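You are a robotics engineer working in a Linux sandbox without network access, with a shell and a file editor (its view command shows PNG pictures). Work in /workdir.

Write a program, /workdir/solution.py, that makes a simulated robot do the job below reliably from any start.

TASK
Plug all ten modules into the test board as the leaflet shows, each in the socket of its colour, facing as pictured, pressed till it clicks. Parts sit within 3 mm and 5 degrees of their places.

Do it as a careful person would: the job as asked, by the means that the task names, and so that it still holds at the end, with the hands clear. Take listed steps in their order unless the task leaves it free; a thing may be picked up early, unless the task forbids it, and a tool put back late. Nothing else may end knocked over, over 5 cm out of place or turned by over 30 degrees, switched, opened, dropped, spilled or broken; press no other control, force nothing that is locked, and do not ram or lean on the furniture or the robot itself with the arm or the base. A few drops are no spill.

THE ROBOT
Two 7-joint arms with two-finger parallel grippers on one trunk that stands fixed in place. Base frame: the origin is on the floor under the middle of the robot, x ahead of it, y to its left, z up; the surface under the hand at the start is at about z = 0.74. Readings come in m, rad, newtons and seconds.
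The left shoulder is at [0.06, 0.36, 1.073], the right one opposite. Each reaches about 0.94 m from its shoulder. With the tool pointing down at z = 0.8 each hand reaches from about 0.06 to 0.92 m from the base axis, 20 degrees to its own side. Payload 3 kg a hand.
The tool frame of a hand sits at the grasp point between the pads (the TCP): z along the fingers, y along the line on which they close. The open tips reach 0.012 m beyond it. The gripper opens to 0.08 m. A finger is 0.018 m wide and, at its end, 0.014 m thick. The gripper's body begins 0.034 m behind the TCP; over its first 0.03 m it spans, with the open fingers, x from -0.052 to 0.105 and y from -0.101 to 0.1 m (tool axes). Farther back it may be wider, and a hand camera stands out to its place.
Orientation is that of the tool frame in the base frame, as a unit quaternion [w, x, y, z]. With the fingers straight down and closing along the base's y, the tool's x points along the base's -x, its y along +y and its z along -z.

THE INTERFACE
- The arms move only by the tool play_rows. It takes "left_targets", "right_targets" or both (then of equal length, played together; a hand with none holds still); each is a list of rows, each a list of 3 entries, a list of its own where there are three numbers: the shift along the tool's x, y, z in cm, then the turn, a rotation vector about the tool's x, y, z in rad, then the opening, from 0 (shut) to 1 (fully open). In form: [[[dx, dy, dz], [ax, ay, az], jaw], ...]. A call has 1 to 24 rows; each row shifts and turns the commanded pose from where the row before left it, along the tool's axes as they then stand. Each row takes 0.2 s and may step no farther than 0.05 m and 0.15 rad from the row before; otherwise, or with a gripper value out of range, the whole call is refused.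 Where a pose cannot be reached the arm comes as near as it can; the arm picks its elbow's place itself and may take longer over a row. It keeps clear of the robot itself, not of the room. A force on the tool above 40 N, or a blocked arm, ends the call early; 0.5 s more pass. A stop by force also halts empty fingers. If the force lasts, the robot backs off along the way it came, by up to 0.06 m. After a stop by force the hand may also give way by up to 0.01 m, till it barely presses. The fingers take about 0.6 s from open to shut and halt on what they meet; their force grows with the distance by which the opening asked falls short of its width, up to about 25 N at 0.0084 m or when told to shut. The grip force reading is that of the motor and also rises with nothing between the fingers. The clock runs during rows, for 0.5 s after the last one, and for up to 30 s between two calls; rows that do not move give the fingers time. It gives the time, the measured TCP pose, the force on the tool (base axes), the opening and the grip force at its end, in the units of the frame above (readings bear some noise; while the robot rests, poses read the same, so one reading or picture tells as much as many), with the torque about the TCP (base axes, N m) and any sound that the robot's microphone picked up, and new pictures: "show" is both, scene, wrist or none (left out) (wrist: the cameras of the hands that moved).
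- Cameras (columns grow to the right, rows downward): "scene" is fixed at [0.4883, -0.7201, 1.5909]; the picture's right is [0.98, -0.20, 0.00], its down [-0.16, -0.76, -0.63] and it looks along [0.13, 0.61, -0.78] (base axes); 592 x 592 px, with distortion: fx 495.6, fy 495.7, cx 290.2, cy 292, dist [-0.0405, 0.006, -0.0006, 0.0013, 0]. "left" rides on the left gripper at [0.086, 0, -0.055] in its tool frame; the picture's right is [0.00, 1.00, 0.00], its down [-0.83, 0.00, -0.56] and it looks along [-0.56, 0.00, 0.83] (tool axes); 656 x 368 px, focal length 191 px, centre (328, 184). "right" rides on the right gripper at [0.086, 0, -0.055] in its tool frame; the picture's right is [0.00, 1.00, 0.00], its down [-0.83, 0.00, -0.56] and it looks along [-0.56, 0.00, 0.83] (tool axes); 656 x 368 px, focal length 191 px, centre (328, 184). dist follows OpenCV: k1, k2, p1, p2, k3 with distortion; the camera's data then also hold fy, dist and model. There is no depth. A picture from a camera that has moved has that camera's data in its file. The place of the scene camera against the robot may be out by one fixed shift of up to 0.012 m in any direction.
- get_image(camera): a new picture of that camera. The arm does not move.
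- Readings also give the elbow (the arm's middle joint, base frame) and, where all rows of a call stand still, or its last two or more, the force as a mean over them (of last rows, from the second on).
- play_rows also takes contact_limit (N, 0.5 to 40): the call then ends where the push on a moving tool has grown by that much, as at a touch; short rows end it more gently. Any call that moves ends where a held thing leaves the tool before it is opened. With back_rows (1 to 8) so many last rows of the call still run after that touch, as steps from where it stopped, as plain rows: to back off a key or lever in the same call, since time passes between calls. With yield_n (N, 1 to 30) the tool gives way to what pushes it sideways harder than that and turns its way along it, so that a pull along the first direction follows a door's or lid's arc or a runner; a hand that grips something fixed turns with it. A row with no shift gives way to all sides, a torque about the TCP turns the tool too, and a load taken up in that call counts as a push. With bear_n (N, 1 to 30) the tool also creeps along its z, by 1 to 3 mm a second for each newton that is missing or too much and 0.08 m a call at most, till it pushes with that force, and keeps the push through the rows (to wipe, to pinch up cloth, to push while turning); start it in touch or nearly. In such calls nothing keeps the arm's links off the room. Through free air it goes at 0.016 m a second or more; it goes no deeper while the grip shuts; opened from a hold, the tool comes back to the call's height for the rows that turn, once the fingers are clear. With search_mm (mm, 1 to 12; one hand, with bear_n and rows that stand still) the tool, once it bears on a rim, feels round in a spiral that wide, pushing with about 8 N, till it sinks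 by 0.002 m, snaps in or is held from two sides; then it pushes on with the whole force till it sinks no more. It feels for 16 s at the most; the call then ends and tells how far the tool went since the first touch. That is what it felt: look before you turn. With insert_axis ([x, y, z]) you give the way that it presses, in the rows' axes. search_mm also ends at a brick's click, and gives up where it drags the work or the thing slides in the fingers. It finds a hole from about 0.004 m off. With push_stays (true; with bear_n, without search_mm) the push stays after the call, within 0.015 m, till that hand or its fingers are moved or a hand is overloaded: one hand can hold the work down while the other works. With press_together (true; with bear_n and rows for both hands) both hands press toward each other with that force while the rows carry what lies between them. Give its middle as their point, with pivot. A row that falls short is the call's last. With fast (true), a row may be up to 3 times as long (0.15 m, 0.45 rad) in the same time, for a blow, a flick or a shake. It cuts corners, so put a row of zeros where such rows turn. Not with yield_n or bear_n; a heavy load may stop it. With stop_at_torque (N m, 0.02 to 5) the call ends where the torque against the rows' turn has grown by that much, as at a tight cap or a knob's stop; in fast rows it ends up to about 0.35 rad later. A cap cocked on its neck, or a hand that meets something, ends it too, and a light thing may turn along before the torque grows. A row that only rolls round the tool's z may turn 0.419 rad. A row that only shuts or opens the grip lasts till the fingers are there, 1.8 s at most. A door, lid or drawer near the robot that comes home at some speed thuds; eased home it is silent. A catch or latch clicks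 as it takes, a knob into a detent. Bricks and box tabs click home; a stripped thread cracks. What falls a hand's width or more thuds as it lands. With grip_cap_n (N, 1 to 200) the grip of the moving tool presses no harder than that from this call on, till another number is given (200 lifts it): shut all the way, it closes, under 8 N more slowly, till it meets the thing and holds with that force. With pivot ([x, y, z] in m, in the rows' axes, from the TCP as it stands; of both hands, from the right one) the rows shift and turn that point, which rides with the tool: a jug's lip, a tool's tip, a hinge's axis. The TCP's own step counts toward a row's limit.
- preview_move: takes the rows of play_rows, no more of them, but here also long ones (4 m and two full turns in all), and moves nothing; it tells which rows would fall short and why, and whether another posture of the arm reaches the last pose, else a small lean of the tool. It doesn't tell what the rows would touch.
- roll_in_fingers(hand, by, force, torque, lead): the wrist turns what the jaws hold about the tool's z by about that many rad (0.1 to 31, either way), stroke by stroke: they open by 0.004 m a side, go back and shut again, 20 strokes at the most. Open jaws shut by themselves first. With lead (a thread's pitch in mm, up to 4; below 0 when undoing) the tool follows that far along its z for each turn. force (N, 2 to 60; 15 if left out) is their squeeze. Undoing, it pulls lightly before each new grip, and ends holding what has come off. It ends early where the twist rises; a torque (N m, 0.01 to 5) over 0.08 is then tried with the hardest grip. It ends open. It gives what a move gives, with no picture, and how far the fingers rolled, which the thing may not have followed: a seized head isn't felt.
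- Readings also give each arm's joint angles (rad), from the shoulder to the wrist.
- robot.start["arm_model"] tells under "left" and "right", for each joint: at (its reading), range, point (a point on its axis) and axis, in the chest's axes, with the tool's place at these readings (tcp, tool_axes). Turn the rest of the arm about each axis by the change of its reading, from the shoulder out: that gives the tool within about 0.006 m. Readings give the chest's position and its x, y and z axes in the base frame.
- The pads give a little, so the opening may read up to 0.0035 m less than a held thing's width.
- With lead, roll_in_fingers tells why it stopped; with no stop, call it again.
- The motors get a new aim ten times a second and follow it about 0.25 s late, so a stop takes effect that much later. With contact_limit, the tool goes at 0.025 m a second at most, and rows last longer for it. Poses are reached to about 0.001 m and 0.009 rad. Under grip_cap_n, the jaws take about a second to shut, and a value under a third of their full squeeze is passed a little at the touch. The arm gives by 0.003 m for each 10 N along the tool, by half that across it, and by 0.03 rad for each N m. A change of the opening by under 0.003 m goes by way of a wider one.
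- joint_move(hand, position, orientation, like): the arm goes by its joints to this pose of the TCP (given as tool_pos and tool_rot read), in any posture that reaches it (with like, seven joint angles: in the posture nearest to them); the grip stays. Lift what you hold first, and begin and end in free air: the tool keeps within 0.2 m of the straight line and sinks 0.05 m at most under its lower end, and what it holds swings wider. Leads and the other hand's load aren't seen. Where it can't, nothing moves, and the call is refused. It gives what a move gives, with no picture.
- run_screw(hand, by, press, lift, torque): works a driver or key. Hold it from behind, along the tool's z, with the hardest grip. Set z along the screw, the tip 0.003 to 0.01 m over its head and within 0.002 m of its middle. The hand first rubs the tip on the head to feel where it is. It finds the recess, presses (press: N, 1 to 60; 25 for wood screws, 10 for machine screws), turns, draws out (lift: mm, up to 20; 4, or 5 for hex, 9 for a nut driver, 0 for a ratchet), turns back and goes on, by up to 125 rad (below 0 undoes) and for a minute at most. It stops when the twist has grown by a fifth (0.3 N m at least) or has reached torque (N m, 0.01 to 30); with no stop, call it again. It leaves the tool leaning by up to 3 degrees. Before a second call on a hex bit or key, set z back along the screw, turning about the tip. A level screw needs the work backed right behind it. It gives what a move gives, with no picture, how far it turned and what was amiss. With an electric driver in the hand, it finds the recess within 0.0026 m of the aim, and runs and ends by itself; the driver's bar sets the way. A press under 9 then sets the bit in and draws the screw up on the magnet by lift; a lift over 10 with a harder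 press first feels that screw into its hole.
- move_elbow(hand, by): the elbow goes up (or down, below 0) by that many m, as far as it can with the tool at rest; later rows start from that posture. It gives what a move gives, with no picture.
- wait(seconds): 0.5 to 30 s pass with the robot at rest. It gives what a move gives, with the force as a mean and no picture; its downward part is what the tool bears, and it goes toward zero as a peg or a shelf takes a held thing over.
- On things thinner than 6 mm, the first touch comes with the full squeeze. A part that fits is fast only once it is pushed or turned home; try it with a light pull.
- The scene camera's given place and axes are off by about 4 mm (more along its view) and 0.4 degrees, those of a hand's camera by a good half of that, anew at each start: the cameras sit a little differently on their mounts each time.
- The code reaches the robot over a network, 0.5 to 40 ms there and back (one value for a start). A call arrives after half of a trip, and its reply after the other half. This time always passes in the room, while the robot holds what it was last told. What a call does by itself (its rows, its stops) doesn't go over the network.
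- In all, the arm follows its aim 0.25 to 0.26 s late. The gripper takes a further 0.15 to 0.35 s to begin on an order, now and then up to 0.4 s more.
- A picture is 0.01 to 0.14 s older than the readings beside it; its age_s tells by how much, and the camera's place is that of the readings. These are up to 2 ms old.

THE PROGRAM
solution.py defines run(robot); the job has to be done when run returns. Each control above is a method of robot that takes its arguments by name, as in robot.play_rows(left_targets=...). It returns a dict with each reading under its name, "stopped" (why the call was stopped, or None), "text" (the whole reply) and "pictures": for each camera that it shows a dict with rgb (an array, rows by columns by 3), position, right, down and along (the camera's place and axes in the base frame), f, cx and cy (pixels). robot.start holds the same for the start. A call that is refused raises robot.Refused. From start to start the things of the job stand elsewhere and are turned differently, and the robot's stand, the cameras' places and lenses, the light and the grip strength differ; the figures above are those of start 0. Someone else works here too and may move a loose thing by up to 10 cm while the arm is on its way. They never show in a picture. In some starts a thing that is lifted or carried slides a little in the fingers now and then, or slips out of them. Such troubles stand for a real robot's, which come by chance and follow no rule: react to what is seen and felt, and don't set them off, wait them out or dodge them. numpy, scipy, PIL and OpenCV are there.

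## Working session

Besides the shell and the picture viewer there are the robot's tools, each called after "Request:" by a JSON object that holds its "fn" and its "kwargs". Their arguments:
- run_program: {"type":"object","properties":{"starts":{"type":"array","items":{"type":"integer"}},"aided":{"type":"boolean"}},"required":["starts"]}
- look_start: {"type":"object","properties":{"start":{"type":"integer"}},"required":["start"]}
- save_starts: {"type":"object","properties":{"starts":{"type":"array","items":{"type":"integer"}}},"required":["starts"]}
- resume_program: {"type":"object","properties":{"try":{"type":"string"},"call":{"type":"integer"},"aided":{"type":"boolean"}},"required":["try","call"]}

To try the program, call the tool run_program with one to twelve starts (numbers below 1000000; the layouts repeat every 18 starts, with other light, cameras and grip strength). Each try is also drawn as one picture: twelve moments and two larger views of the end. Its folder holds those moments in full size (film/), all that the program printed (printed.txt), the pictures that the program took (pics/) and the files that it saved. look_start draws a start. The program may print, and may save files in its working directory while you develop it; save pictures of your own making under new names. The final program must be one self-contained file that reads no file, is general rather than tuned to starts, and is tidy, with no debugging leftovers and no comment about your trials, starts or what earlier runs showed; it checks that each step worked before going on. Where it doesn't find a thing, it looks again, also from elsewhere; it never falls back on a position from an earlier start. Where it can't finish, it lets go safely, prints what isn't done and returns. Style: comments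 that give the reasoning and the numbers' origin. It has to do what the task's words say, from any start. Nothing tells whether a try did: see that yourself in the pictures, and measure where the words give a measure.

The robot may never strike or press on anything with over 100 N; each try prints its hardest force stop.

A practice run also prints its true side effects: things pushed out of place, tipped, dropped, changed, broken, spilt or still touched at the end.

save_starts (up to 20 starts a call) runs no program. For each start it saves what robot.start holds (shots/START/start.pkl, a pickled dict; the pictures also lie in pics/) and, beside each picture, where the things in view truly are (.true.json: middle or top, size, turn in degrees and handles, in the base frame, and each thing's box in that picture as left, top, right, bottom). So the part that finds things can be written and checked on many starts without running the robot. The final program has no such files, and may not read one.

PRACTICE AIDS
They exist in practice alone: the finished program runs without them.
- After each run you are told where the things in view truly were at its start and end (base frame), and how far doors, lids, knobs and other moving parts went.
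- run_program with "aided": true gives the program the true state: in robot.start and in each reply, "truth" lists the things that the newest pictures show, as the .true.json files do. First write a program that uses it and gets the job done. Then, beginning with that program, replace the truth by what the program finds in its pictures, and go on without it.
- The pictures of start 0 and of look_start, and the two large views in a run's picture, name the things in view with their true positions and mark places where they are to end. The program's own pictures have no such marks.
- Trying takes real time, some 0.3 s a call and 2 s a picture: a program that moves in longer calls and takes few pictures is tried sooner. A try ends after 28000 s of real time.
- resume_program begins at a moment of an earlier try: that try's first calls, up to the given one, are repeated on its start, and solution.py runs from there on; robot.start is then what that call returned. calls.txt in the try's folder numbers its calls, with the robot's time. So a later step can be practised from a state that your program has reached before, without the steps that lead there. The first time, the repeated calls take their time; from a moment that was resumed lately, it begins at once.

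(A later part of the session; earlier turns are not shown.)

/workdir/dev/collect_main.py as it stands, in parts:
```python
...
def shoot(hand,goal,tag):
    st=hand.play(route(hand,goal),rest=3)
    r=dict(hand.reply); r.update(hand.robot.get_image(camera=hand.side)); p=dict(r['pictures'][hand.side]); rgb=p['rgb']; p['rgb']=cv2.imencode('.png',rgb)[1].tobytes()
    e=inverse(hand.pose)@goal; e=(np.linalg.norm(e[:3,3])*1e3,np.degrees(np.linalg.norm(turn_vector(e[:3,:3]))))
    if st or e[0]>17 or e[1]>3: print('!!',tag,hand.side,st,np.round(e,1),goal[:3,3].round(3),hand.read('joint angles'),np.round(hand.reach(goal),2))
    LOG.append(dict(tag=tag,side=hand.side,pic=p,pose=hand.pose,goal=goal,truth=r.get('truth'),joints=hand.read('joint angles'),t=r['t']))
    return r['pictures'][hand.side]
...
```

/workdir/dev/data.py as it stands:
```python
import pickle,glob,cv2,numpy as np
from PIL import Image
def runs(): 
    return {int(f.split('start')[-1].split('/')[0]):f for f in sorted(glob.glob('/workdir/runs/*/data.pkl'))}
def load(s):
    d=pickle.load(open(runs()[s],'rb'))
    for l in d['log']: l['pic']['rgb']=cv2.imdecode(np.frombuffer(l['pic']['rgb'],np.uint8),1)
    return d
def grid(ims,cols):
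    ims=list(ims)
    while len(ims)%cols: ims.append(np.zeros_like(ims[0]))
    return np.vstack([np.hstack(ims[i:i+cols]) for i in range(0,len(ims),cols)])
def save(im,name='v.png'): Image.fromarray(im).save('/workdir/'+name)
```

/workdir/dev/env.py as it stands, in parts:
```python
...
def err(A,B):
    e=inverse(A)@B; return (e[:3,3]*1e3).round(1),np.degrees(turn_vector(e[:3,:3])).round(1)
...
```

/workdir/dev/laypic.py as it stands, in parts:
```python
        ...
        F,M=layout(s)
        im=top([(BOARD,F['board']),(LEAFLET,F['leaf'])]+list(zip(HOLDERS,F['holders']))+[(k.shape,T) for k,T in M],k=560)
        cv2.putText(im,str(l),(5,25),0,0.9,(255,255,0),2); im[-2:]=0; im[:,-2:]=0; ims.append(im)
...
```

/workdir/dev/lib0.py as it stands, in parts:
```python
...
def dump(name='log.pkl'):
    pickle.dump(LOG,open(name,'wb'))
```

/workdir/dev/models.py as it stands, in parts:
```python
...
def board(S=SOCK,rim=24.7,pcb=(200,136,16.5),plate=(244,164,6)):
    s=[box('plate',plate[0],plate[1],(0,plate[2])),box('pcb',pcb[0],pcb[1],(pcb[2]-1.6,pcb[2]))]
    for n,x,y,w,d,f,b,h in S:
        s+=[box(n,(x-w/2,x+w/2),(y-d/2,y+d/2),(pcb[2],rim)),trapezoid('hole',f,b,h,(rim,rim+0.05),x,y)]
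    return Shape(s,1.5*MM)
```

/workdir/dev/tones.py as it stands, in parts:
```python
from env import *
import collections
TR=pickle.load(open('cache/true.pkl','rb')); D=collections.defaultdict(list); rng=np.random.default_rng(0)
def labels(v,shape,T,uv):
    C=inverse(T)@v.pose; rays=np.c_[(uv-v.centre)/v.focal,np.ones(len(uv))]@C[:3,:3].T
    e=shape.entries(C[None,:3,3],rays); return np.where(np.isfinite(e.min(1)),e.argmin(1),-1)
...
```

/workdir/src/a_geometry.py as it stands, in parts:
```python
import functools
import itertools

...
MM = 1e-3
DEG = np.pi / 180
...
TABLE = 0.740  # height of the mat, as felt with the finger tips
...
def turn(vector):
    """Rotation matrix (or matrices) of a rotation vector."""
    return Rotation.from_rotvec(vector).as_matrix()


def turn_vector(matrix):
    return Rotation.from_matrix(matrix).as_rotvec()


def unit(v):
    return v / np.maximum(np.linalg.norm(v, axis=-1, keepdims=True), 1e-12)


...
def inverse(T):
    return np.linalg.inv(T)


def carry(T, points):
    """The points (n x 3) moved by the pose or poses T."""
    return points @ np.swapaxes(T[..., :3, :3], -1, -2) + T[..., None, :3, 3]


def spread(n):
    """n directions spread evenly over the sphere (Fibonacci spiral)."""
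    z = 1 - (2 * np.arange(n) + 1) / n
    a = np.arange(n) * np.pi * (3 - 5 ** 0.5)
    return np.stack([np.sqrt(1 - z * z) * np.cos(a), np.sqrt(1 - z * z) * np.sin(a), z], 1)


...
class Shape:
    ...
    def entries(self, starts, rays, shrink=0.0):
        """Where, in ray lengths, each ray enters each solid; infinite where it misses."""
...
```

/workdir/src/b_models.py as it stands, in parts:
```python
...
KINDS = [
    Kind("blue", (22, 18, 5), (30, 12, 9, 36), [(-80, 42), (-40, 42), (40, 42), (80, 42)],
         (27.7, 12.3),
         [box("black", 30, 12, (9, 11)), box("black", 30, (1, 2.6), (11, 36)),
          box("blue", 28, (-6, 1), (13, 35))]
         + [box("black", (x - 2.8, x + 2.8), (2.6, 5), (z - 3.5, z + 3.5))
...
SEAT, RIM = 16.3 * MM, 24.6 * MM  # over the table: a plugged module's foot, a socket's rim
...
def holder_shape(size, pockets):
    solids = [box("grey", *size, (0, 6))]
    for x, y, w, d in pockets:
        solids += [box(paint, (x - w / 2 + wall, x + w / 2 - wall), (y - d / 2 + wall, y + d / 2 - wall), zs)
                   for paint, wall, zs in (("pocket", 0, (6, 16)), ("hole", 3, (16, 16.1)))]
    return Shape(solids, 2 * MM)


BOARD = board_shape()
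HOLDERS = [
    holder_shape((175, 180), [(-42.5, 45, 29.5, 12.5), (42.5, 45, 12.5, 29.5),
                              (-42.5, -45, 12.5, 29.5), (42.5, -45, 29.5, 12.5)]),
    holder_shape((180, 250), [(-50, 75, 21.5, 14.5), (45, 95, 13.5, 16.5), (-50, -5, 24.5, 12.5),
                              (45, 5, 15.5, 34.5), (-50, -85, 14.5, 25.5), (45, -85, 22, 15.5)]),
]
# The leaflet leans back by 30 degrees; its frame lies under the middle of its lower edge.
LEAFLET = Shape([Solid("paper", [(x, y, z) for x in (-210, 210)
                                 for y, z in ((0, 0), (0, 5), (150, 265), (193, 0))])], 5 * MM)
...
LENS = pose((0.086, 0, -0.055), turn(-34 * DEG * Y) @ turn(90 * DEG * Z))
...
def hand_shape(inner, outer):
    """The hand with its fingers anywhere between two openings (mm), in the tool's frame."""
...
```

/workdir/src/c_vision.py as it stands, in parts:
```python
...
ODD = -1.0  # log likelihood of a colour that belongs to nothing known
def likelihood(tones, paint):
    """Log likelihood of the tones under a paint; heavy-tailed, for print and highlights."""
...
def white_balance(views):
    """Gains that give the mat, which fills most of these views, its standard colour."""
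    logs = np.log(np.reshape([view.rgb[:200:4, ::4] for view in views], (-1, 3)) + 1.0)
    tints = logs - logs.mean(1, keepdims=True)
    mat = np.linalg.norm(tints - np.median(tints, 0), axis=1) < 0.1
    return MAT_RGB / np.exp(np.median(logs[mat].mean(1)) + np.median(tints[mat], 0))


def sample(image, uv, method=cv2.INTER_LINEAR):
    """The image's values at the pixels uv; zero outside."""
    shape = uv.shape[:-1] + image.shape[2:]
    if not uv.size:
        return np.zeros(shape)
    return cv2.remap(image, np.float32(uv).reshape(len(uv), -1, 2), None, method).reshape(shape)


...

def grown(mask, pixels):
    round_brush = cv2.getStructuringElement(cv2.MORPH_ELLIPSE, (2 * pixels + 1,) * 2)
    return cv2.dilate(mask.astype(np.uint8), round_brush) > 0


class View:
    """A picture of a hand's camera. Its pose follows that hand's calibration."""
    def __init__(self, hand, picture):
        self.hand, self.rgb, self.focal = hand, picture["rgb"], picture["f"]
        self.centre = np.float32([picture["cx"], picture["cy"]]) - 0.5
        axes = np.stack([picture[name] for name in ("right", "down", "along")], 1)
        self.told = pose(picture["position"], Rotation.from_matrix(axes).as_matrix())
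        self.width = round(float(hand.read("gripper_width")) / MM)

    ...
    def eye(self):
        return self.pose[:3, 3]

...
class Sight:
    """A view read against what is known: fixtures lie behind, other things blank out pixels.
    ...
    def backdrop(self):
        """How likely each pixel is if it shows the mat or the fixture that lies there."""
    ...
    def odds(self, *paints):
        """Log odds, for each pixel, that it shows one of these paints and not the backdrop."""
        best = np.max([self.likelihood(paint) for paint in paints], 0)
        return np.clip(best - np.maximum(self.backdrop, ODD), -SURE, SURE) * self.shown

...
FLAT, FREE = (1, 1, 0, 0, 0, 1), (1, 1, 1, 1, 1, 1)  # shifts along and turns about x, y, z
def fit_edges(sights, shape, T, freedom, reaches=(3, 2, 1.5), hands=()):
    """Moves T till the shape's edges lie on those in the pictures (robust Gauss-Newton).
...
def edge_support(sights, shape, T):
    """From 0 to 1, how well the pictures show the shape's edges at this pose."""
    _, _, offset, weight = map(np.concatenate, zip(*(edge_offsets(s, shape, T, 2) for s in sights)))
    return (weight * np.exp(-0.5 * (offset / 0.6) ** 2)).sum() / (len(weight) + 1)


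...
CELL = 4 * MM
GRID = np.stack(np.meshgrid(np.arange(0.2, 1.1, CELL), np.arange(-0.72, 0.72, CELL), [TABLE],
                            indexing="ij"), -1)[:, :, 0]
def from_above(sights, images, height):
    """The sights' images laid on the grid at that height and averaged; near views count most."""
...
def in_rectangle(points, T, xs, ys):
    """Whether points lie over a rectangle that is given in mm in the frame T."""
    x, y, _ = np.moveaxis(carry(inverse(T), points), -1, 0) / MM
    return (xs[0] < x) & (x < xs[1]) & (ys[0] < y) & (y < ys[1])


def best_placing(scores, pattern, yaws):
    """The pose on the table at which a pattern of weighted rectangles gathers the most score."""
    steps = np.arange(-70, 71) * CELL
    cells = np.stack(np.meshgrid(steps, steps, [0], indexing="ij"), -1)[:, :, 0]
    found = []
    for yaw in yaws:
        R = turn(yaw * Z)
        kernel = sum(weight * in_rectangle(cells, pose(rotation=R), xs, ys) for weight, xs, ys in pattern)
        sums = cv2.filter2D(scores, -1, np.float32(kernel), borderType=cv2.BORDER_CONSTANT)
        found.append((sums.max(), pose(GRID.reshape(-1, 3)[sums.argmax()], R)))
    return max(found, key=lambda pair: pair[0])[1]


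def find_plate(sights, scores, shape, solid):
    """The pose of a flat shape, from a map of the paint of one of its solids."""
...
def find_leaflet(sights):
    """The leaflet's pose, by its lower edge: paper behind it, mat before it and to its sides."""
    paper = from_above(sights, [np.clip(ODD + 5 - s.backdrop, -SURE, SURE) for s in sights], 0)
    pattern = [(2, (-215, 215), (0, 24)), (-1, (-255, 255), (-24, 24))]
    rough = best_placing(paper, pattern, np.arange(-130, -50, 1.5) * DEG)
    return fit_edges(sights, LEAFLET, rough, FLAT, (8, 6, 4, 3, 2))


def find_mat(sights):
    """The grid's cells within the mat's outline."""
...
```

```bash
cd /workdir; cat > src/d_hand.py <<'EOF'


# ---------------------------------------------------------------------- arms

DOWN = np.diag([-1.0, 1.0, -1.0])  # the tool pointing down, its camera on the robot's side
OPEN = 80  # mm
TOUCH = 3.0  # N; well over the force reading's noise, and too little to harm anything


class Setback(Exception):
    """A step did not go as planned; look again and plan anew."""


def attitude(yaw, lean=(0, 0, 0)):
    return turn(lean) @ turn(np.multiply.outer(yaw, Z)) @ DOWN


def lean_angle(T):
    return np.arccos(np.clip(-T[..., 2, 2], -1, 1))


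def angle_between(A, B):
    """The angle of the turn that leads from one pose to the other."""
    return np.arccos(np.clip(((A[..., :3, :3] * B[..., :3, :3]).sum((-1, -2)) - 1) / 2, -1, 1))


def near_angle(angle, to):
    return (angle - to + np.pi) % (2 * np.pi) - np.pi + to


def square_to(v, axis):
    """The direction of what is left of v square to the axis."""
    return unit(v - axis * (v * axis).sum(-1, keepdims=True))


def raised(T, by):
    return pose(T[..., :3, 3] + np.multiply.outer(by, Z), T[..., :3, :3])


def glide(stations):
    """Poses through stations (place, lean, yaw), easing at each, within the limits of a row."""
    steps = [stations[0]]
    for a, b in zip(stations, stations[1:]):
        d = b - a
        rows = max(np.linalg.norm(d[:3]) / 0.04, (np.linalg.norm(d[3:6]) + abs(d[6])) / 0.14)
        t = np.linspace(0, 1, 1 + int(np.ceil(1.5 * rows)))[1:]  # easing peaks at 1.5 times the mean
        steps += list(a + np.outer(t * t * (3 - 2 * t), d))
    steps = np.array(steps)
    return pose(steps[:, :3], attitude(steps[:, 6], steps[:, 3:6]))


class Hand:
    """One arm with its gripper and camera."""

    def __init__(self, robot, side):
        self.robot, self.side, self.reply = robot, side, robot.start
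        self.sign = 1 if side == "left" else -1
        model = robot.start["arm_model"][side]
        self.shoulder = np.add(robot.start["chest position"], model["point"][0])
        self.mid_roll = np.mean(model["range"][6])
        self.home = pose((0.40, 0.42 * self.sign, 1.04), DOWN)
        # Calibration: how the camera really sits, the readings' offset, the colour gains.
        self.mount, self.offset, self.balance = np.eye(4), np.zeros(3), np.ones(3)
        self.opening = OPEN
        self.load = None  # the module that it holds
        self.grip = None  # the tool's pose in that module's frame

    def read(self, name):
        return np.array(self.reply[f"{self.side}_{name}"])

    @property
    def pose(self):
        rotation = Rotation.from_quat(np.roll(self.read("tool_rot"), -1))
        return pose(self.read("tool_pos") + self.offset, rotation.as_matrix())

    def look(self):
        return View(self, self.robot.get_image(camera=self.side)["pictures"][self.side])

    def wrist(self, T):
        """The wrist's place at these poses, and about how the last joint would stand.

        From the arm model: the wrist lies 207 mm up the tool and 88 mm to the shoulder's side.
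        """
        x, z = T[..., :3, 0], T[..., :3, 2]
        top = T[..., :3, 3] - 0.207 * z
        side = square_to(self.shoulder - top, z)
        roll = self.sign * np.arctan2((np.cross(x, side) * z).sum(-1), (x * side).sum(-1))
        return top + 0.088 * side, near_angle(roll, self.mid_roll)

    def strain(self, T):
        """Zero for easy poses, about one at the arm's limits, infinite beyond them.

        The arm spans 719 mm to the wrist, and its last joint turns 2.86 rad either way. The
        wrist turns over where the tool comes into line with the arm.
        """
        wrist, roll = self.wrist(T)
        spare = 0.719 - np.linalg.norm(wrist - self.shoulder, axis=-1)
        twist = abs(roll - self.mid_roll)
        bend = np.arccos((unit(T[..., :3, 3] - self.shoulder) * T[..., :3, 2]).sum(-1))
        upright = np.cross(T[..., :3, 3] - self.shoulder, Z)
        turned_over = (np.cross(T[..., :3, 3] - wrist, T[..., :3, 2]) * unit(upright)).sum(-1) > -0.02
        strain = (np.clip(1 - spare / 0.04, 0, None) + np.clip((twist - 2.0) / 0.6, 0, None)
                  + np.clip(abs(bend - 1.1) - 0.5, 0, None) * 2)
        beyond = (spare < 0) | (twist > 2.8) | turned_over | (self.sign * T[..., 1, 3] < -0.22)
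        return np.where(beyond, np.inf, strain)

    def station(self, T, roll=None):
        """A pose as place, lean and yaw, with the yaw wound the way that the wrist can turn."""
        lean = unit(np.cross(-Z, T[:3, 2])) * lean_angle(T)
        flat = turn(-lean) @ T[:3, :3] @ DOWN
        wrist, likely = self.wrist(T)
        x, y, _ = wrist - self.shoulder
        wound = np.arctan2(y, x) + self.sign * (likely if roll is None else roll)
        return np.r_[T[:3, 3], lean, near_angle(np.arctan2(flat[1, 0], flat[0, 0]), wound)]

    def here(self):
        return self.station(self.pose, self.read("joint angles")[6])

    def rows(self, poses):
        poses = np.array([self.pose, *poses])
        return [[(step[:3, 3] * 100).tolist(), turn_vector(step[:3, :3]).tolist(), self.opening / OPEN]
                for step in inverse(poses[:-1]) @ poses[1:]]

    def can_follow(self, *paths):
        """Asks the robot whether the arm can follow these paths, one after the other."""
        poses = [T for path in paths
                 for T in path[np.linspace(0, len(path) - 1, 1 + 24 // len(paths))[1:].astype(int)]]
        try:
            reply = self.robot.preview_move(**{self.side + "_targets": self.rows(poses)})
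        except self.robot.Refused:
            return False
        return "every row is in reach" in reply["text"]

    def play(self, poses=(), rest=3, **options):
        """Runs through the poses, then rests for some rows. Tells why it stopped, if it did."""
        rows = self.rows(poses) + [[[0, 0, 0], [0, 0, 0], self.opening / OPEN]] * rest
        for first in range(0, len(rows), 24):
            self.reply = self.robot.play_rows(**{self.side + "_targets": rows[first:first + 24]}, **options)
            if self.load and self.read("gripper_width") < 4 * MM:
                raise Setback(f"the {self.load.kind.name} module has left the fingers")
            if self.reply["stopped"]:
                return self.reply["stopped"]
        return None

    def set_opening(self, mm):
        self.opening = mm
        self.play()

    def feel_to(self, goal, limit=TOUCH):
        """Goes slowly and straight to the goal. Tells whether it got there without a touch."""
        start, end = self.here(), self.station(goal)
        end[6] = near_angle(end[6], start[6])
        return not self.play(glide([start, end]), contact_limit=limit)

    def settle(self, goal):
        """As feel_to. The arm stops up to 2 mm beside its aim; further moves take that out."""
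        for _ in range(4):
            off = np.linalg.norm(self.pose[:3, 3] - goal[:3, 3])
            if off < 0.6 * MM and angle_between(self.pose, goal) < 0.45 * DEG:
                break
            if not self.feel_to(goal):
                return False
        return np.linalg.norm(self.pose[:3, 3] - goal[:3, 3]) < 2 * MM

    def straighten(self):
        """At home, unwinds a shoulder that has turned over; left so, it runs into its limits."""
        if abs(self.read("joint angles")[2]) > 0.4:
            with contextlib.suppress(self.robot.Refused):
                self.reply = self.robot.joint_move(hand=self.side, position=self.home[:3, 3].tolist(),
                                                   orientation=[0, 0, 1, 0], like=[0, 0, 0, 2.4, 0, 0.8, 0])
EOF
cat > src/e_plan.py <<'EOF'


# ------------------------------------------------------------------ clearance

ORIGIN = GRID[0, 0] * (1, 1, 0)  # of the height maps; they cover the grid in cells of 1 mm
CRUISE = 70 * MM  # over the table; plugged modules stand 53 mm high
WRIST = 60 * MM * spread(400)[200:]  # the underside of the wrist's housing


def stamp(heights, shape, T):
    """Raises a height map to the shape's top."""
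    corners = (carry(T, shape.corners) - ORIGIN)[:, :2] / MM
    (i0, j0), (i1, j1) = np.clip([corners.min(0), corners.max(0) + 1], 0, heights.shape).astype(int)
    cells = np.stack(np.meshgrid(np.arange(i0, i1), np.arange(j0, j1), [0], indexing="ij"), -1)
    starts = carry(inverse(T), ORIGIN + cells.reshape(-1, 3) * MM + (TABLE + 1) * Z)
    tops = 1 - shape.entries(starts, -T[2:3, :3]).min(1).reshape(cells.shape[:2])
    heights[i0:i1, j0:j1] = np.maximum(heights[i0:i1, j0:j1], tops)


def surface_points(solids, step):
    """Points about a step apart all over the solids, with their corners."""
    points = []
    for triangle in np.concatenate([solid.triangles for solid in solids]):
        n = int(2 * np.linalg.norm(np.ptp(triangle, axis=0)) / step) + 1
        points += list(np.array([(i, j, n - i - j) for i in range(n + 1) for j in range(n + 1 - i)]) @ triangle / n)
    _, kept = np.unique(np.round(np.array(points) / step), axis=0, return_index=True)
    return np.vstack([solid.corners for solid in solids] + [np.array(points)[kept]])


@functools.lru_cache(None)
def finger_points(inner, outer):
    return surface_points(hand_shape(inner, outer).solids[3:], 4 * MM)


BODY_POINTS = surface_points(hand_shape(OPEN, OPEN).solids[:3], 11 * MM)


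def headroom(heights, P, points):
    """How far the points, at each of the poses P, stay above a height map."""
    parts = []
    for part in np.array_split(np.float32(P), 1 + len(P) // 1000):
        world = carry(part, np.float32(points))
        under = sample(heights, (world - np.float32(ORIGIN))[..., 1::-1] * 1000, cv2.INTER_NEAREST)
        parts.append((world[..., 2] - TABLE - under).min(-1))
    return np.concatenate(parts)


class Relief:
    """The heights of everything on the table, widened by what the poses may be off.

    A hand that is clear of a height map can also come and go straight up and down.
    """

    def __init__(self, ground, things=()):
        heights = ground.copy()
        for shape, T in things:
            stamp(heights, shape, T)
        self.tight, self.roomy = (cv2.dilate(heights, round_brush(mm)) for mm in (2, 7))

    def squeeze(self, hand, P, inner, outer):
        """A cost for how closely the hand passes things at these poses; infinite if it touches."""
        fingers = finger_points(inner, outer)
        cost, tips = np.full(len(P), np.inf), headroom(self.tight, P, fingers)
        free = tips > 0.3 * MM
        P = P[free]
        body = np.minimum(headroom(self.roomy, P, BODY_POINTS),
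                          headroom(self.roomy, pose(hand.wrist(P)[0]), WRIST))
        cost[free] = (np.clip(1 - tips[free] / (3 * MM), 0, None) + np.clip(1 - body / (10 * MM), 0, None)
                      + 0.6 * (headroom(self.roomy, P, fingers) < 0) + np.where(body > 0.5 * MM, 0, np.inf))
        return cost


def aloft(hand, P, height=CRUISE):
    """The poses, raised where the hand or its load would hang lower than that over the table."""
    corners = hand_shape(0, OPEN).corners
    if hand.load:
        corners = np.vstack([corners, carry(inverse(hand.grip), hand.load.kind.hull)])
    return raised(P, np.maximum(TABLE + height - carry(P, corners)[..., 2].min(-1), 0))


def route(hand, relief, start, goal):
    """A path from a station to above the goal at a safe height, or None.

    Where the leaflet is in the way of a turning hand, or the arm is too short for it, the hand
    comes back toward the robot to turn.
    """
    ends = [start, hand.station(goal)]
    for height, pull in itertools.product((CRUISE, CRUISE + 0.04), (0, 0.06, 0.12, 0.2)):
        a, b = (np.r_[aloft(hand, glide([end])[0], height)[:3, 3], end[3:]] for end in ends)
        via = [end - np.r_[unit((end[:3] - hand.shoulder) * (1, 1, 0)) * pull, 0, 0, 0, 0] for end in (a, b)]
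        across = aloft(hand, glide([a, *via, b]), height)
        spare = 0.719 - np.linalg.norm(hand.wrist(across)[0] - hand.shoulder, axis=-1)
        if spare[1:].min(initial=1) > 0 and np.isfinite(relief.squeeze(hand, across[1:], 0, OPEN)).all():
            return np.concatenate([glide([start, a]), across[1:]])
    return None


def cheapest(cost, P, count=5):
    """Indices of the cheapest poses, leaving out those that are turned much like an earlier one."""
    cost = cost.copy()
    for _ in range(count):
        if np.isfinite(cost).any():
            k = cost.argmin()
            yield k
            cost[angle_between(P, P[k]) < 14 * DEG] = np.inf


def shortlist(cost, count):
    """Indices of at most so many of the lowest finite costs."""
    return np.argsort(cost)[:min(count, np.isfinite(cost).sum())]


# ------------------------------------------------------------------ the bench

class Module:
    """A module that has been found; sure tells whether its facing is beyond doubt."""

    def __init__(self, kind, T, sure):
        self.kind, self.pose, self.sure = kind, T, sure
        self.socket = None  # once it is plugged
        self.judged = False  # whether it has been decided if it must be moved early

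    @property
    def middle(self):
        return carry(self.pose, self.kind.middle[None])[0]


class Bench:
    """What is known of the things on the table."""

    def __init__(self):
        self.board = self.leaflet = self.region = None
        self.fixtures, self.modules = [], []
        self.ground = np.zeros(np.multiply(GRID.shape[:2], round(CELL / MM)), np.float32)

    def seat(self, socket):
        """The pose of a module that is plugged into this socket."""
        return self.board @ pose((socket[0] * MM, socket[1] * MM, SEAT))

    def loose(self, kind=None):
        return [m for m in self.modules if m.socket is None and kind in (None, m.kind)]

    def vacant(self, kind):
        return [s for s in kind.sockets if all(m.socket != s for m in self.modules)]

    def missing(self):
        return [kind for kind in KINDS if len(self.loose(kind)) < len(self.vacant(kind))]

    def relief(self, without=None, filled=()):
        """The relief without one module, and with more sockets (kind, socket) taken as filled."""
        return Relief(self.ground, [(m.kind.shape, m.pose) for m in self.modules if m is not without]
                      + [(kind.shape, self.seat(socket)) for kind, socket in filled])

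    def sight(self, view, place=None, without=None, margin=7):
        """A view read for what is at a place: known modules before it hide it, the rest are backdrop."""
        reach = np.inf if place is None else np.linalg.norm(place - view.eye)
        before, behind = [(LEAFLET, self.leaflet)], list(self.fixtures)
        for module in self.modules:
            if module is not without:
                near = np.linalg.norm(module.middle - view.eye) < reach
                (before if near else behind).append((module.kind.shape, module.pose))
        return Sight(view, behind, before, margin)

    def shows(self, views):
        """Whether the fixtures are where these views show them. Right fits get 0.4 to 0.7."""
        sights = [Sight(view) for view in views]
        return bool(self.fixtures) and all(edge_support(sights, *fixture) > 0.25 for fixture in self.fixtures)

    def find_fixtures(self, views):
        """Finds the mat, the leaflet, the board and the holders in the views of a survey."""
        sights = [Sight(view) for view in views]
        mat, self.leaflet = find_mat(sights), find_leaflet(sights)
        free = mat & ~in_rectangle(GRID, self.leaflet, (-400, 400), (0, 400))
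        green = [np.clip(s.odds("green") - np.maximum(s.odds("grey"), 0), 0, None) for s in sights]
        self.board = find_plate(sights, from_above(sights, green, 16 * MM) * free, BOARD, BOARD.solids[1])
        self.fixtures = [(BOARD, self.board)]
        grey = from_above(sights, [s.odds("grey") for s in sights], 6 * MM)
        for holder in HOLDERS:
            free &= ~covered(*self.fixtures[-1])
            self.fixtures.append((holder, find_plate(sights, np.where(free, grey, -1), holder, holder.solids[0])))
        self.map_out(sights, mat)

    def calibrate(self, views, hands):
        """Fits the cameras' mounts and the hands' offsets along with the board's pose."""
        sights = [Sight(view) for view in views]
        self.board = fit_edges(sights, BOARD, self.board, FLAT, (8, 6, 5, 4, 3, 3, 2, 2, 1.5, 1.5), hands)
        self.leaflet = fit_edges(sights, LEAFLET, self.leaflet, FLAT)
        self.fixtures[0] = BOARD, self.board
        self.fixtures[1:] = [(shape, fit_edges(sights, shape, T, FLAT)) for shape, T in self.fixtures[1:]]
        for module in self.modules:
            if module.socket:
                module.pose = self.seat(module.socket)

    def map_out(self, sights, mat):
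        """Maps the heights of all but the modules, and the region where modules can lie.

        Anything broad that is not known, like the stock bin, counts as 100 mm high, and all
        beside and behind the mat as a wall.
        """
        known = np.any([covered(*thing) for thing in self.fixtures + [(LEAFLET, self.leaflet)]], 0)
        strange = from_above(sights, [ODD + 4 - s.likelihood("mat") for s in sights], 0) > 0
        clutter = ndimage.binary_opening(strange & ~grown(known, 12), round_brush(10))
        heights = np.where(mat, 0.1 * clutter, 0.5) * (GRID[..., 0] > 0.36)
        self.region = ~grown(~mat | clutter, 10) & ~covered(LEAFLET, self.leaflet)
        self.ground = cv2.resize(np.float32(heights), self.ground.shape[::-1], interpolation=cv2.INTER_NEAREST)
        stamp(self.ground, LEAFLET, self.leaflet @ pose((0, -10 * MM, 0)))  # its pose is the least sure
        for shape, T in self.fixtures:
            stamp(self.ground, shape, T)

    def rest(self, kind, T):
        """The pose, put exactly upright if it nearly is and the module leans on nothing."""
        tilt = np.arccos(np.clip(T[2, 2], -1, 1))
        upright = T @ pose(kind.middle) @ pose(rotation=turn(unit(np.cross(Z, T[2, :3])) * tilt)) @ pose(-kind.middle)
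        levels = TABLE + np.array([0, 6, 16]) * MM  # the mat, a plate, the board or a pocket's rim
        gaps = levels - upright[2, 3]
        if tilt > 8 * DEG or abs(gaps).min() > 2 * MM:
            return T
        upright = raised(upright, gaps[abs(gaps).argmin()])
        body = kind.shape.points[kind.shape.points[:, 2] > 8.9 * MM]
        return upright if tilt < 3 * DEG or headroom(self.relief().tight, upright[None], body) > 0 else T


# ------------------------------------------------------------------- planning

Plan = collections.namedtuple("Plan", "cost hand module grip opening socket")

PAD = np.array([(x, 0, z) for x in range(-8, 9, 2) for z in range(-5, 12, 2)]) * MM  # 4 mm2 each
RELEASE = 6  # mm by which the fingers open to let go
# How a module may be put down, and at what cost: upright, or on a side on the way to that.
STANCES = [(0, np.eye(3))] + [(8, turn(s * axis * np.pi / 2)) for s in (-1, 1) for axis in (X, Y)]


def held_width(kind, grip):
    """The width in mm that the fingers close on."""
    return round(2 * float(abs(grip[:3, 1]) @ kind.body[1]) / MM)


@functools.lru_cache(None)
def grips(kind, axis):
    """The ways to hold a module across its x or y (0, 1): tool poses in the module's frame,
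    the pads' area of contact in mm2, and how far its middle lies beside the pin's axis."""
    beside, height, pitch = (a.ravel() for a in np.meshgrid(
        np.arange(-24, 25, 2) * MM, np.arange(8, 45, 2) * MM, np.arange(-180, 180, 5) * DEG))
    G = pose(np.stack([beside, 0 * beside, height], 1), DOWN @ turn(np.outer(pitch, Y)))
    x, _, z = np.moveaxis(carry(np.float32(G), np.float32(PAD)), -1, 0)
    touch = (abs(x) < kind.body[1, 1 - axis]) & (kind.body[0, 2] < z) & (z < kind.body[1, 2])
    area = 4 * touch.sum(1)
    offset = abs((x * touch).sum(1)) * 4 / np.maximum(area, 1)
    G, area, offset = (a[area >= 70] for a in (G, area, offset))
    G = np.concatenate([pose(rotation=turn(Z * np.pi * (half + (1 - axis) / 2))) @ G for half in (0, 1)])
    fits = carry(inverse(G), kind.hull)[..., 2].min(1) > -31 * MM  # the palm is 34 mm up
    return G[fits], np.tile(area, 2)[fits], np.tile(offset, 2)[fits]


def stood(kind, R):
    """The module's pose when it rests on the table in this rotation, its middle over the origin."""
    return pose(-(R @ kind.middle) * (1, 1, 0) + (TABLE - (kind.hull @ R[2]).min()) * Z, R)


def stance_costs(kind, G):
    """For each stance and grip, the cost of putting the module down so on the open mat."""
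    corners, costs = hand_shape(0, OPEN).corners, []
    for cost, R in STANCES:
        P = stood(kind, R) @ G
        room = (P[:, 2, :3] @ corners.T).min(1) + P[:, 2, 3] - TABLE
        costs.append(np.where(room > 1 * MM, cost + (lean_angle(P) / (50 * DEG)) ** 2
                              + np.clip(1 - room / (6 * MM), 0, None), np.inf))
    return np.array(costs)


class Planner:
    """Chooses where to look from, how to grip and where to put down, by adding up costs."""

    def __init__(self, bench, hands):
        self.bench, self.hands = bench, hands
        self.failed = []  # tool poses at which a grip went wrong

    def pick_costs(self, hand, relief, module, G, cost):
        """Adds the cost of picking the module up to each grip's, and gives the openings (mm).

        The fingers pass 8 mm to each side of the module, or 4 mm where there is no room.
        """
        P, width = module.pose @ G, held_width(module.kind, G[0])
        cost = cost + hand.strain(P) + (lean_angle(P) / (40 * DEG)) ** 2
        for T in self.failed:
            cost += 2 * ((angle_between(P, T) < 20 * DEG) & (np.linalg.norm(P[:, :3, 3] - T[:3, 3], axis=1) < 0.01))
        corners = hand_shape(width, width + 8).corners
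        cost[headroom(relief.tight, P, corners) < 0] = np.inf
        best, squeeze = shortlist(cost, 1500), np.full((2, len(G)), np.inf)
        squeeze[0, best] = relief.squeeze(hand, P[best], width, width + 16)
        squeeze[1, best] = relief.squeeze(hand, P[best], width, width + 8) + 0.3
        return cost + squeeze.min(0), width + 16 - 8 * squeeze.argmin(0)

    def plug_plans(self, module, sockets, filled=()):
        """Ways to take the module straight into one of the sockets.

        To bear the push, the pads must hold it well, right over its pin and nearly from above.
        """
        kind, relief, plans = module.kind, self.bench.relief(module, filled), []
        for hand, axis in itertools.product(self.hands, (0, 1)):
            G, area, offset = grips(kind, axis)
            firm = (area >= 110) & (offset < 2.5 * MM) & (lean_angle(G) < 31 * DEG)
            G, width = G[firm], held_width(kind, G[0])
            cost = 150 / area[firm] + 0.2 * offset[firm] / MM + (lean_angle(G) / (20 * DEG)) ** 2
            cost, opening = self.pick_costs(hand, relief, module, G, cost)
            for socket in sockets:
                P = self.bench.seat(socket) @ G
                total = cost + hand.strain(P) + 0.05 * abs(hand.wrist(P)[1] - hand.wrist(module.pose @ G)[1])
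                best = np.isfinite(total)
                # The module may slide 2 mm up between the pads under the push.
                total[best] += relief.squeeze(hand, raised(P[best], -2 * MM), width, width + RELEASE)
                plans += [Plan(total[k], hand, module, G[k], opening[k], socket) for k in cheapest(total, P, 3)]
        return plans

    def move_plans(self, module):
        """Ways to take the module to the open mat, upright if that can be done in one go."""
        relief, plans = self.bench.relief(module), []
        for axis in (0, 1):
            G, area, offset = grips(module.kind, axis)
            cost = 150 / area + 0.03 * offset / MM + stance_costs(module.kind, G).min(0)
            usable = np.isfinite(cost) & (lean_angle(module.pose @ G) < 66 * DEG)
            G, cost = G[usable], cost[usable]
            for hand in self.hands if len(G) else ():
                total, opening = self.pick_costs(hand, relief, module, G, cost)
                plans += [Plan(total[k], hand, module, G[k], opening[k], None) for k in cheapest(total, G)]
        return plans

    def berths(self, hand):
        """Poses at which to put down what the hand holds, best first.

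        They lie well away from other things, near the middle that both hands reach, and turned
        like the board, so that the wrist can follow from there to the socket.
        """
        kind, relief = hand.load.kind, self.bench.relief()
        costs = stance_costs(kind, hand.grip[None])[:, 0]
        R = STANCES[costs.argmin()][1] if np.isfinite(costs.min()) else DOWN @ hand.grip[:3, :3].T
        room = cv2.distanceTransform(np.uint8(relief.tight < 1 * MM), cv2.DIST_L2, 5)[::4, ::4] * MM
        usable = (self.bench.region & (room > 45 * MM) & (GRID[..., 0] > 0.38))[::5, ::5]
        spots, room = GRID[::5, ::5][usable] * (1, 1, 0), room[::5, ::5][usable]
        yaws = np.arange(-180, 180, 15) * DEG
        T = pose(spots[:, None], turn(np.outer(yaws, Z)) @ self.bench.board[:3, :3]) @ stood(kind, R)
        cost = (4 * np.linalg.norm(spots - (0.52, 0, 0), axis=1) + np.clip(1 - room / 0.08, 0, None))[:, None]
        T, cost = T.reshape(-1, 4, 4), (cost + 0.15 * abs(yaws)).ravel()
        cost += hand.strain(T @ hand.grip)
        width = round(float(hand.read("gripper_width")) / MM)
        best = shortlist(cost, 3000)
        T, cost = T[best], cost[best] + relief.squeeze(hand, T[best] @ hand.grip, width, width + 16)
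        return [T[k] for k in cheapest(cost, T, 8)]

    def viewpoints(self, hand, relief, target, views, distance):
        """Tool poses, best first, that show the target from other sides than the views do."""
        leans = [(0, 0, 0)] + [(lean * np.cos(a), lean * np.sin(a), 0)
                               for lean in (20 * DEG, 40 * DEG) for a in np.arange(8) * np.pi / 4]
        R = np.concatenate([attitude(np.arange(24) * 15 * DEG, lean) for lean in leans])
        sides = np.array([(np.sin(z) * np.cos(a), np.sin(z) * np.sin(a), np.cos(z))
                          for z in np.radians([25, 40, 52]) for a in np.arange(12) * 30 * DEG])
        seen = -sides @ (R @ LENS[:3, :3])  # the target's direction in the camera's frame
        row = seen[..., 1] / seen[..., 2]
        i, j = np.nonzero((seen[..., 2] > 0.7) & (-0.65 < row) & (row < 0.12))  # above the fingers
        R, sides, centred = R[i], sides[j], seen[i, j, 2]
        P = pose(target + sides * distance - R @ LENS[:3, 3], R)
        back = (aloft(hand, P)[:, 2, 3] - P[:, 2, 3]) / sides[:, 2]
        P[:, :3, 3] += sides * back[:, None]
        rays = pose(target, np.eye(3) * sides[:, None])
        hidden = headroom(relief.tight, rays, np.outer(np.arange(30, 150, 4) * MM, (1, 1, 1))) < 0
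        cost = (hand.strain(P) + 0.15 * abs(hand.wrist(P)[1] - hand.read("joint angles")[6]) + 0.6 * lean_angle(P)
                + 1 - centred + 10 * back + abs(sides[:, 2] - 0.77) + 1.5 * hidden)
        for view in views:
            cost += 2 * np.clip(sides @ unit(view.eye - target), 0, 1) ** 3
        best = shortlist(cost, 600)
        P, cost = P[best], cost[best] + 2 * relief.squeeze(hand, raised(P[best], -10 * MM), 0, OPEN)
        return [P[k] for k in cheapest(cost, P, 8)]
EOF
python - <<'EOF'
import re
p='/workdir/src/a_geometry.py'; s=open(p).read()
s=s.replace("import functools\n","import collections\nimport contextlib\nimport functools\n"); open(p,'w').write(s)
p='/workdir/src/b_models.py'; s=open(p).read()
old=s[s.index("HOLDERS = ["):s.index("# The leaflet leans")]
new='''HOLDERS = [  # the larger one first, since the smaller one would also fit on it
    holder_shape((180, 250), [(-50, 75, 21.5, 14.5), (45, 95, 13.5, 16.5), (-50, -5, 24.5, 12.5),
                              (45, 5, 15.5, 34.5), (-50, -85, 14.5, 25.5), (45, -85, 22, 15.5)]),
    holder_shape((175, 180), [(-42.5, 45, 29.5, 12.5), (42.5, 45, 12.5, 29.5),
                              (-42.5, -45, 12.5, 29.5), (42.5, -45, 29.5, 12.5)]),
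]
'''
s=s.replace(old,new); open(p,'w').write(s)
p='/workdir/src/c_vision.py'; s=open(p).read()
s=s.replace('''def grown(mask, pixels):
    round_brush = cv2.getStructuringElement(cv2.MORPH_ELLIPSE, (2 * pixels + 1,) * 2)
    return cv2.dilate(mask.astype(np.uint8), round_brush) > 0
''','''def round_brush(radius):
    return np.uint8(np.hypot(*np.ogrid[-radius:radius + 1, -radius:radius + 1]) < radius + 0.3)


def grown(mask, pixels):
    return cv2.dilate(mask.astype(np.uint8), round_brush(pixels)) > 0
''')
s=s.replace('''def best_placing(''','''def covered(shape, T):
    """The grid's cells under a shape that stands on the table."""
    return in_rectangle(GRID, T, *np.stack([shape.corners.min(0), shape.corners.max(0)], 1)[:2] / MM)


def best_placing(''')
open(p,'w').write(s)
EOF
cd dev; sed -i "s/list(zip(HOLDERS,F\['holders'\]))/list(zip(HOLDERS[::-1],F['holders']))/" env.py laypic.py
cat > tbench.py <<'EOF'
from env import *
from laypic import lays
class FakeRobot:
    class Refused(Exception): pass
    def __init__(s,start): s.start=start
def build(s,force=False):
    d=load(s); rb=FakeRobot(d['start']); H={k:Hand(rb,k) for k in('left','right')}; b=Bench(); f=f'/workdir/dev/cache/bench{s}.pkl'
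    for l in d['log']: l['v']=View(H[l['side']],l['pic'])
    sv=[l['v'] for l in d['log'] if l['tag']=='survey']
    if force or not os.path.exists(f):
        for h in H.values(): h.balance=white_balance([v for v in sv if v.hand is h])
        b.find_fixtures(sv); b.calibrate(sv+[l['v'] for l in d['log'] if l['tag']=='board'],list(H.values()))
        pickle.dump((b.board,b.leaflet,b.region,[T for _,T in b.fixtures],b.ground,{k:(h.mount,h.offset,h.balance) for k,h in H.items()}),open(f,'wb'))
    b.board,b.leaflet,b.region,Ts,b.ground,hs=pickle.load(open(f,'rb')); b.fixtures=list(zip([BOARD]+HOLDERS,Ts))
    for k,h in H.items(): h.mount,h.offset,h.balance=hs[k]
    return d,b,list(H.values()),sv
if __name__=='__main__':
    ims=[]
    for s in map(int,sys.argv[1:]):
        t0=time.time(); d,b,H,sv=build(s,True); F=pickle.load(open(f'cache/fix{s}.pkl','rb'))
        print(s,b.shows(sv),err(F['board'],b.board),err(F['holders'][1],b.fixtures[1][1]),round(time.time()-t0),flush=True)
        im=cv2.applyColorMap(np.uint8(np.clip(np.sqrt(b.ground[::4,::4]/0.3),0,1)*255),cv2.COLORMAP_VIRIDIS)[...,::-1].copy(); im[b.region]//=2; im[b.region,0]+=90
        ims.append(im[::-1,::-1])
    save(grid(ims,3),'v%s.png'%os.environ.get('N',''))
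EOF
(N=1 python tbench.py 108 109 110 111 112 113 114 133 116 > /tmp/a.txt 2>&1 & N=2 python tbench.py 117 118 119 120 121 122 123 124 125 > /tmp/b.txt 2>&1; wait); cat /tmp/a.txt /tmp/b.txt; python -c "
from PIL import Image; import numpy as np
Image.fromarray(np.vstack([np.array(Image.open('/workdir/v%d.png'%i)) for i in (1,2)])).save('/workdir/v.png')"
```

```text
108 True (array([-0.,  0.,  0.]), array([0., 0., 0.])) (array([-0. ,  0.1,  0. ]), array([0. , 0. , 0.1])) 6
109 True (array([-0.,  0.,  0.]), array([0., 0., 0.])) (array([ 0., -0.,  0.]), array([ 0.,  0., -0.])) 6
110 True (array([0., 0., 0.]), array([0., 0., 0.])) (array([-0.1, -0.1,  0. ]), array([ 0.,  0., -0.])) 6
111 True (array([-0.,  0.,  0.]), array([ 0.,  0., -0.])) (array([-0.2,  0.3,  0. ]), array([0., 0., 0.])) 5
112 True (array([ 0., -0.,  0.]), array([0., 0., 0.])) (array([-0.2, -1.5,  0. ]), array([0., 0., 0.])) 5
113 True (array([-0.,  0.,  0.]), array([0., 0., 0.])) (array([-0.2, -0. ,  0. ]), array([ 0.,  0., -0.])) 5
114 True (array([-0., -0.,  0.]), array([ 0.,  0., -0.])) (array([-0.1,  0. ,  0. ]), array([ 0.,  0., -0.])) 5
133 True (array([-0.,  0.,  0.]), array([ 0.,  0., -0.])) (array([-0.1, -0.1,  0. ]), array([0., 0., 0.])) 5
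116 True (array([-0., -0.,  0.]), array([ 0.,  0., -0.])) (array([-0.,  0.,  0.]), array([0., 0., 0.])) 5
117 True (array([0., 0., 0.]), array([ 0.,  0., -0.])) (array([-0.1,  3.3,  0. ]), array([0., 0., 0.])) 6
118 True (array([-0., -0.,  0.]), array([0., 0., 0.])) (array([-0.1,  0.1,  0. ]), array([ 0.,  0., -0.])) 6
119 True (array([-0., -0.,  0.]), array([ 0.,  0., -0.])) (array([-0.1, -0. ,  0. ]), array([ 0. ,  0. , -0.1])) 6
120 True (array([ 0., -0.,  0.]), array([ 0.,  0., -0.])) (array([-0. ,  0.1,  0. ]), array([ 0.,  0., -0.])) 5
121 True (array([0., 0., 0.]), array([0., 0., 0.])) (array([-0.,  0.,  0.]), array([0., 0., 0.])) 5
122 True (array([-0., -0.,  0.]), array([ 0.,  0., -0.])) (array([-0.3,  0. ,  0. ]), array([0., 0., 0.])) 5
123 True (array([-0., -0.,  0.]), array([0., 0., 0.])) (array([ 0.1, -0. ,  0. ]), array([0., 0., 0.])) 5
124 True (array([-0.,  0.,  0.]), array([0., 0., 0.])) (array([-0.2,  0. ,  0. ]), array([ 0.,  0., -0.])) 5
125 True (array([-0., -0.,  0.]), array([ 0.,  0., -0.])) (array([-0.1,  0. ,  0. ]), array([ 0.,  0., -0.])) 5
```

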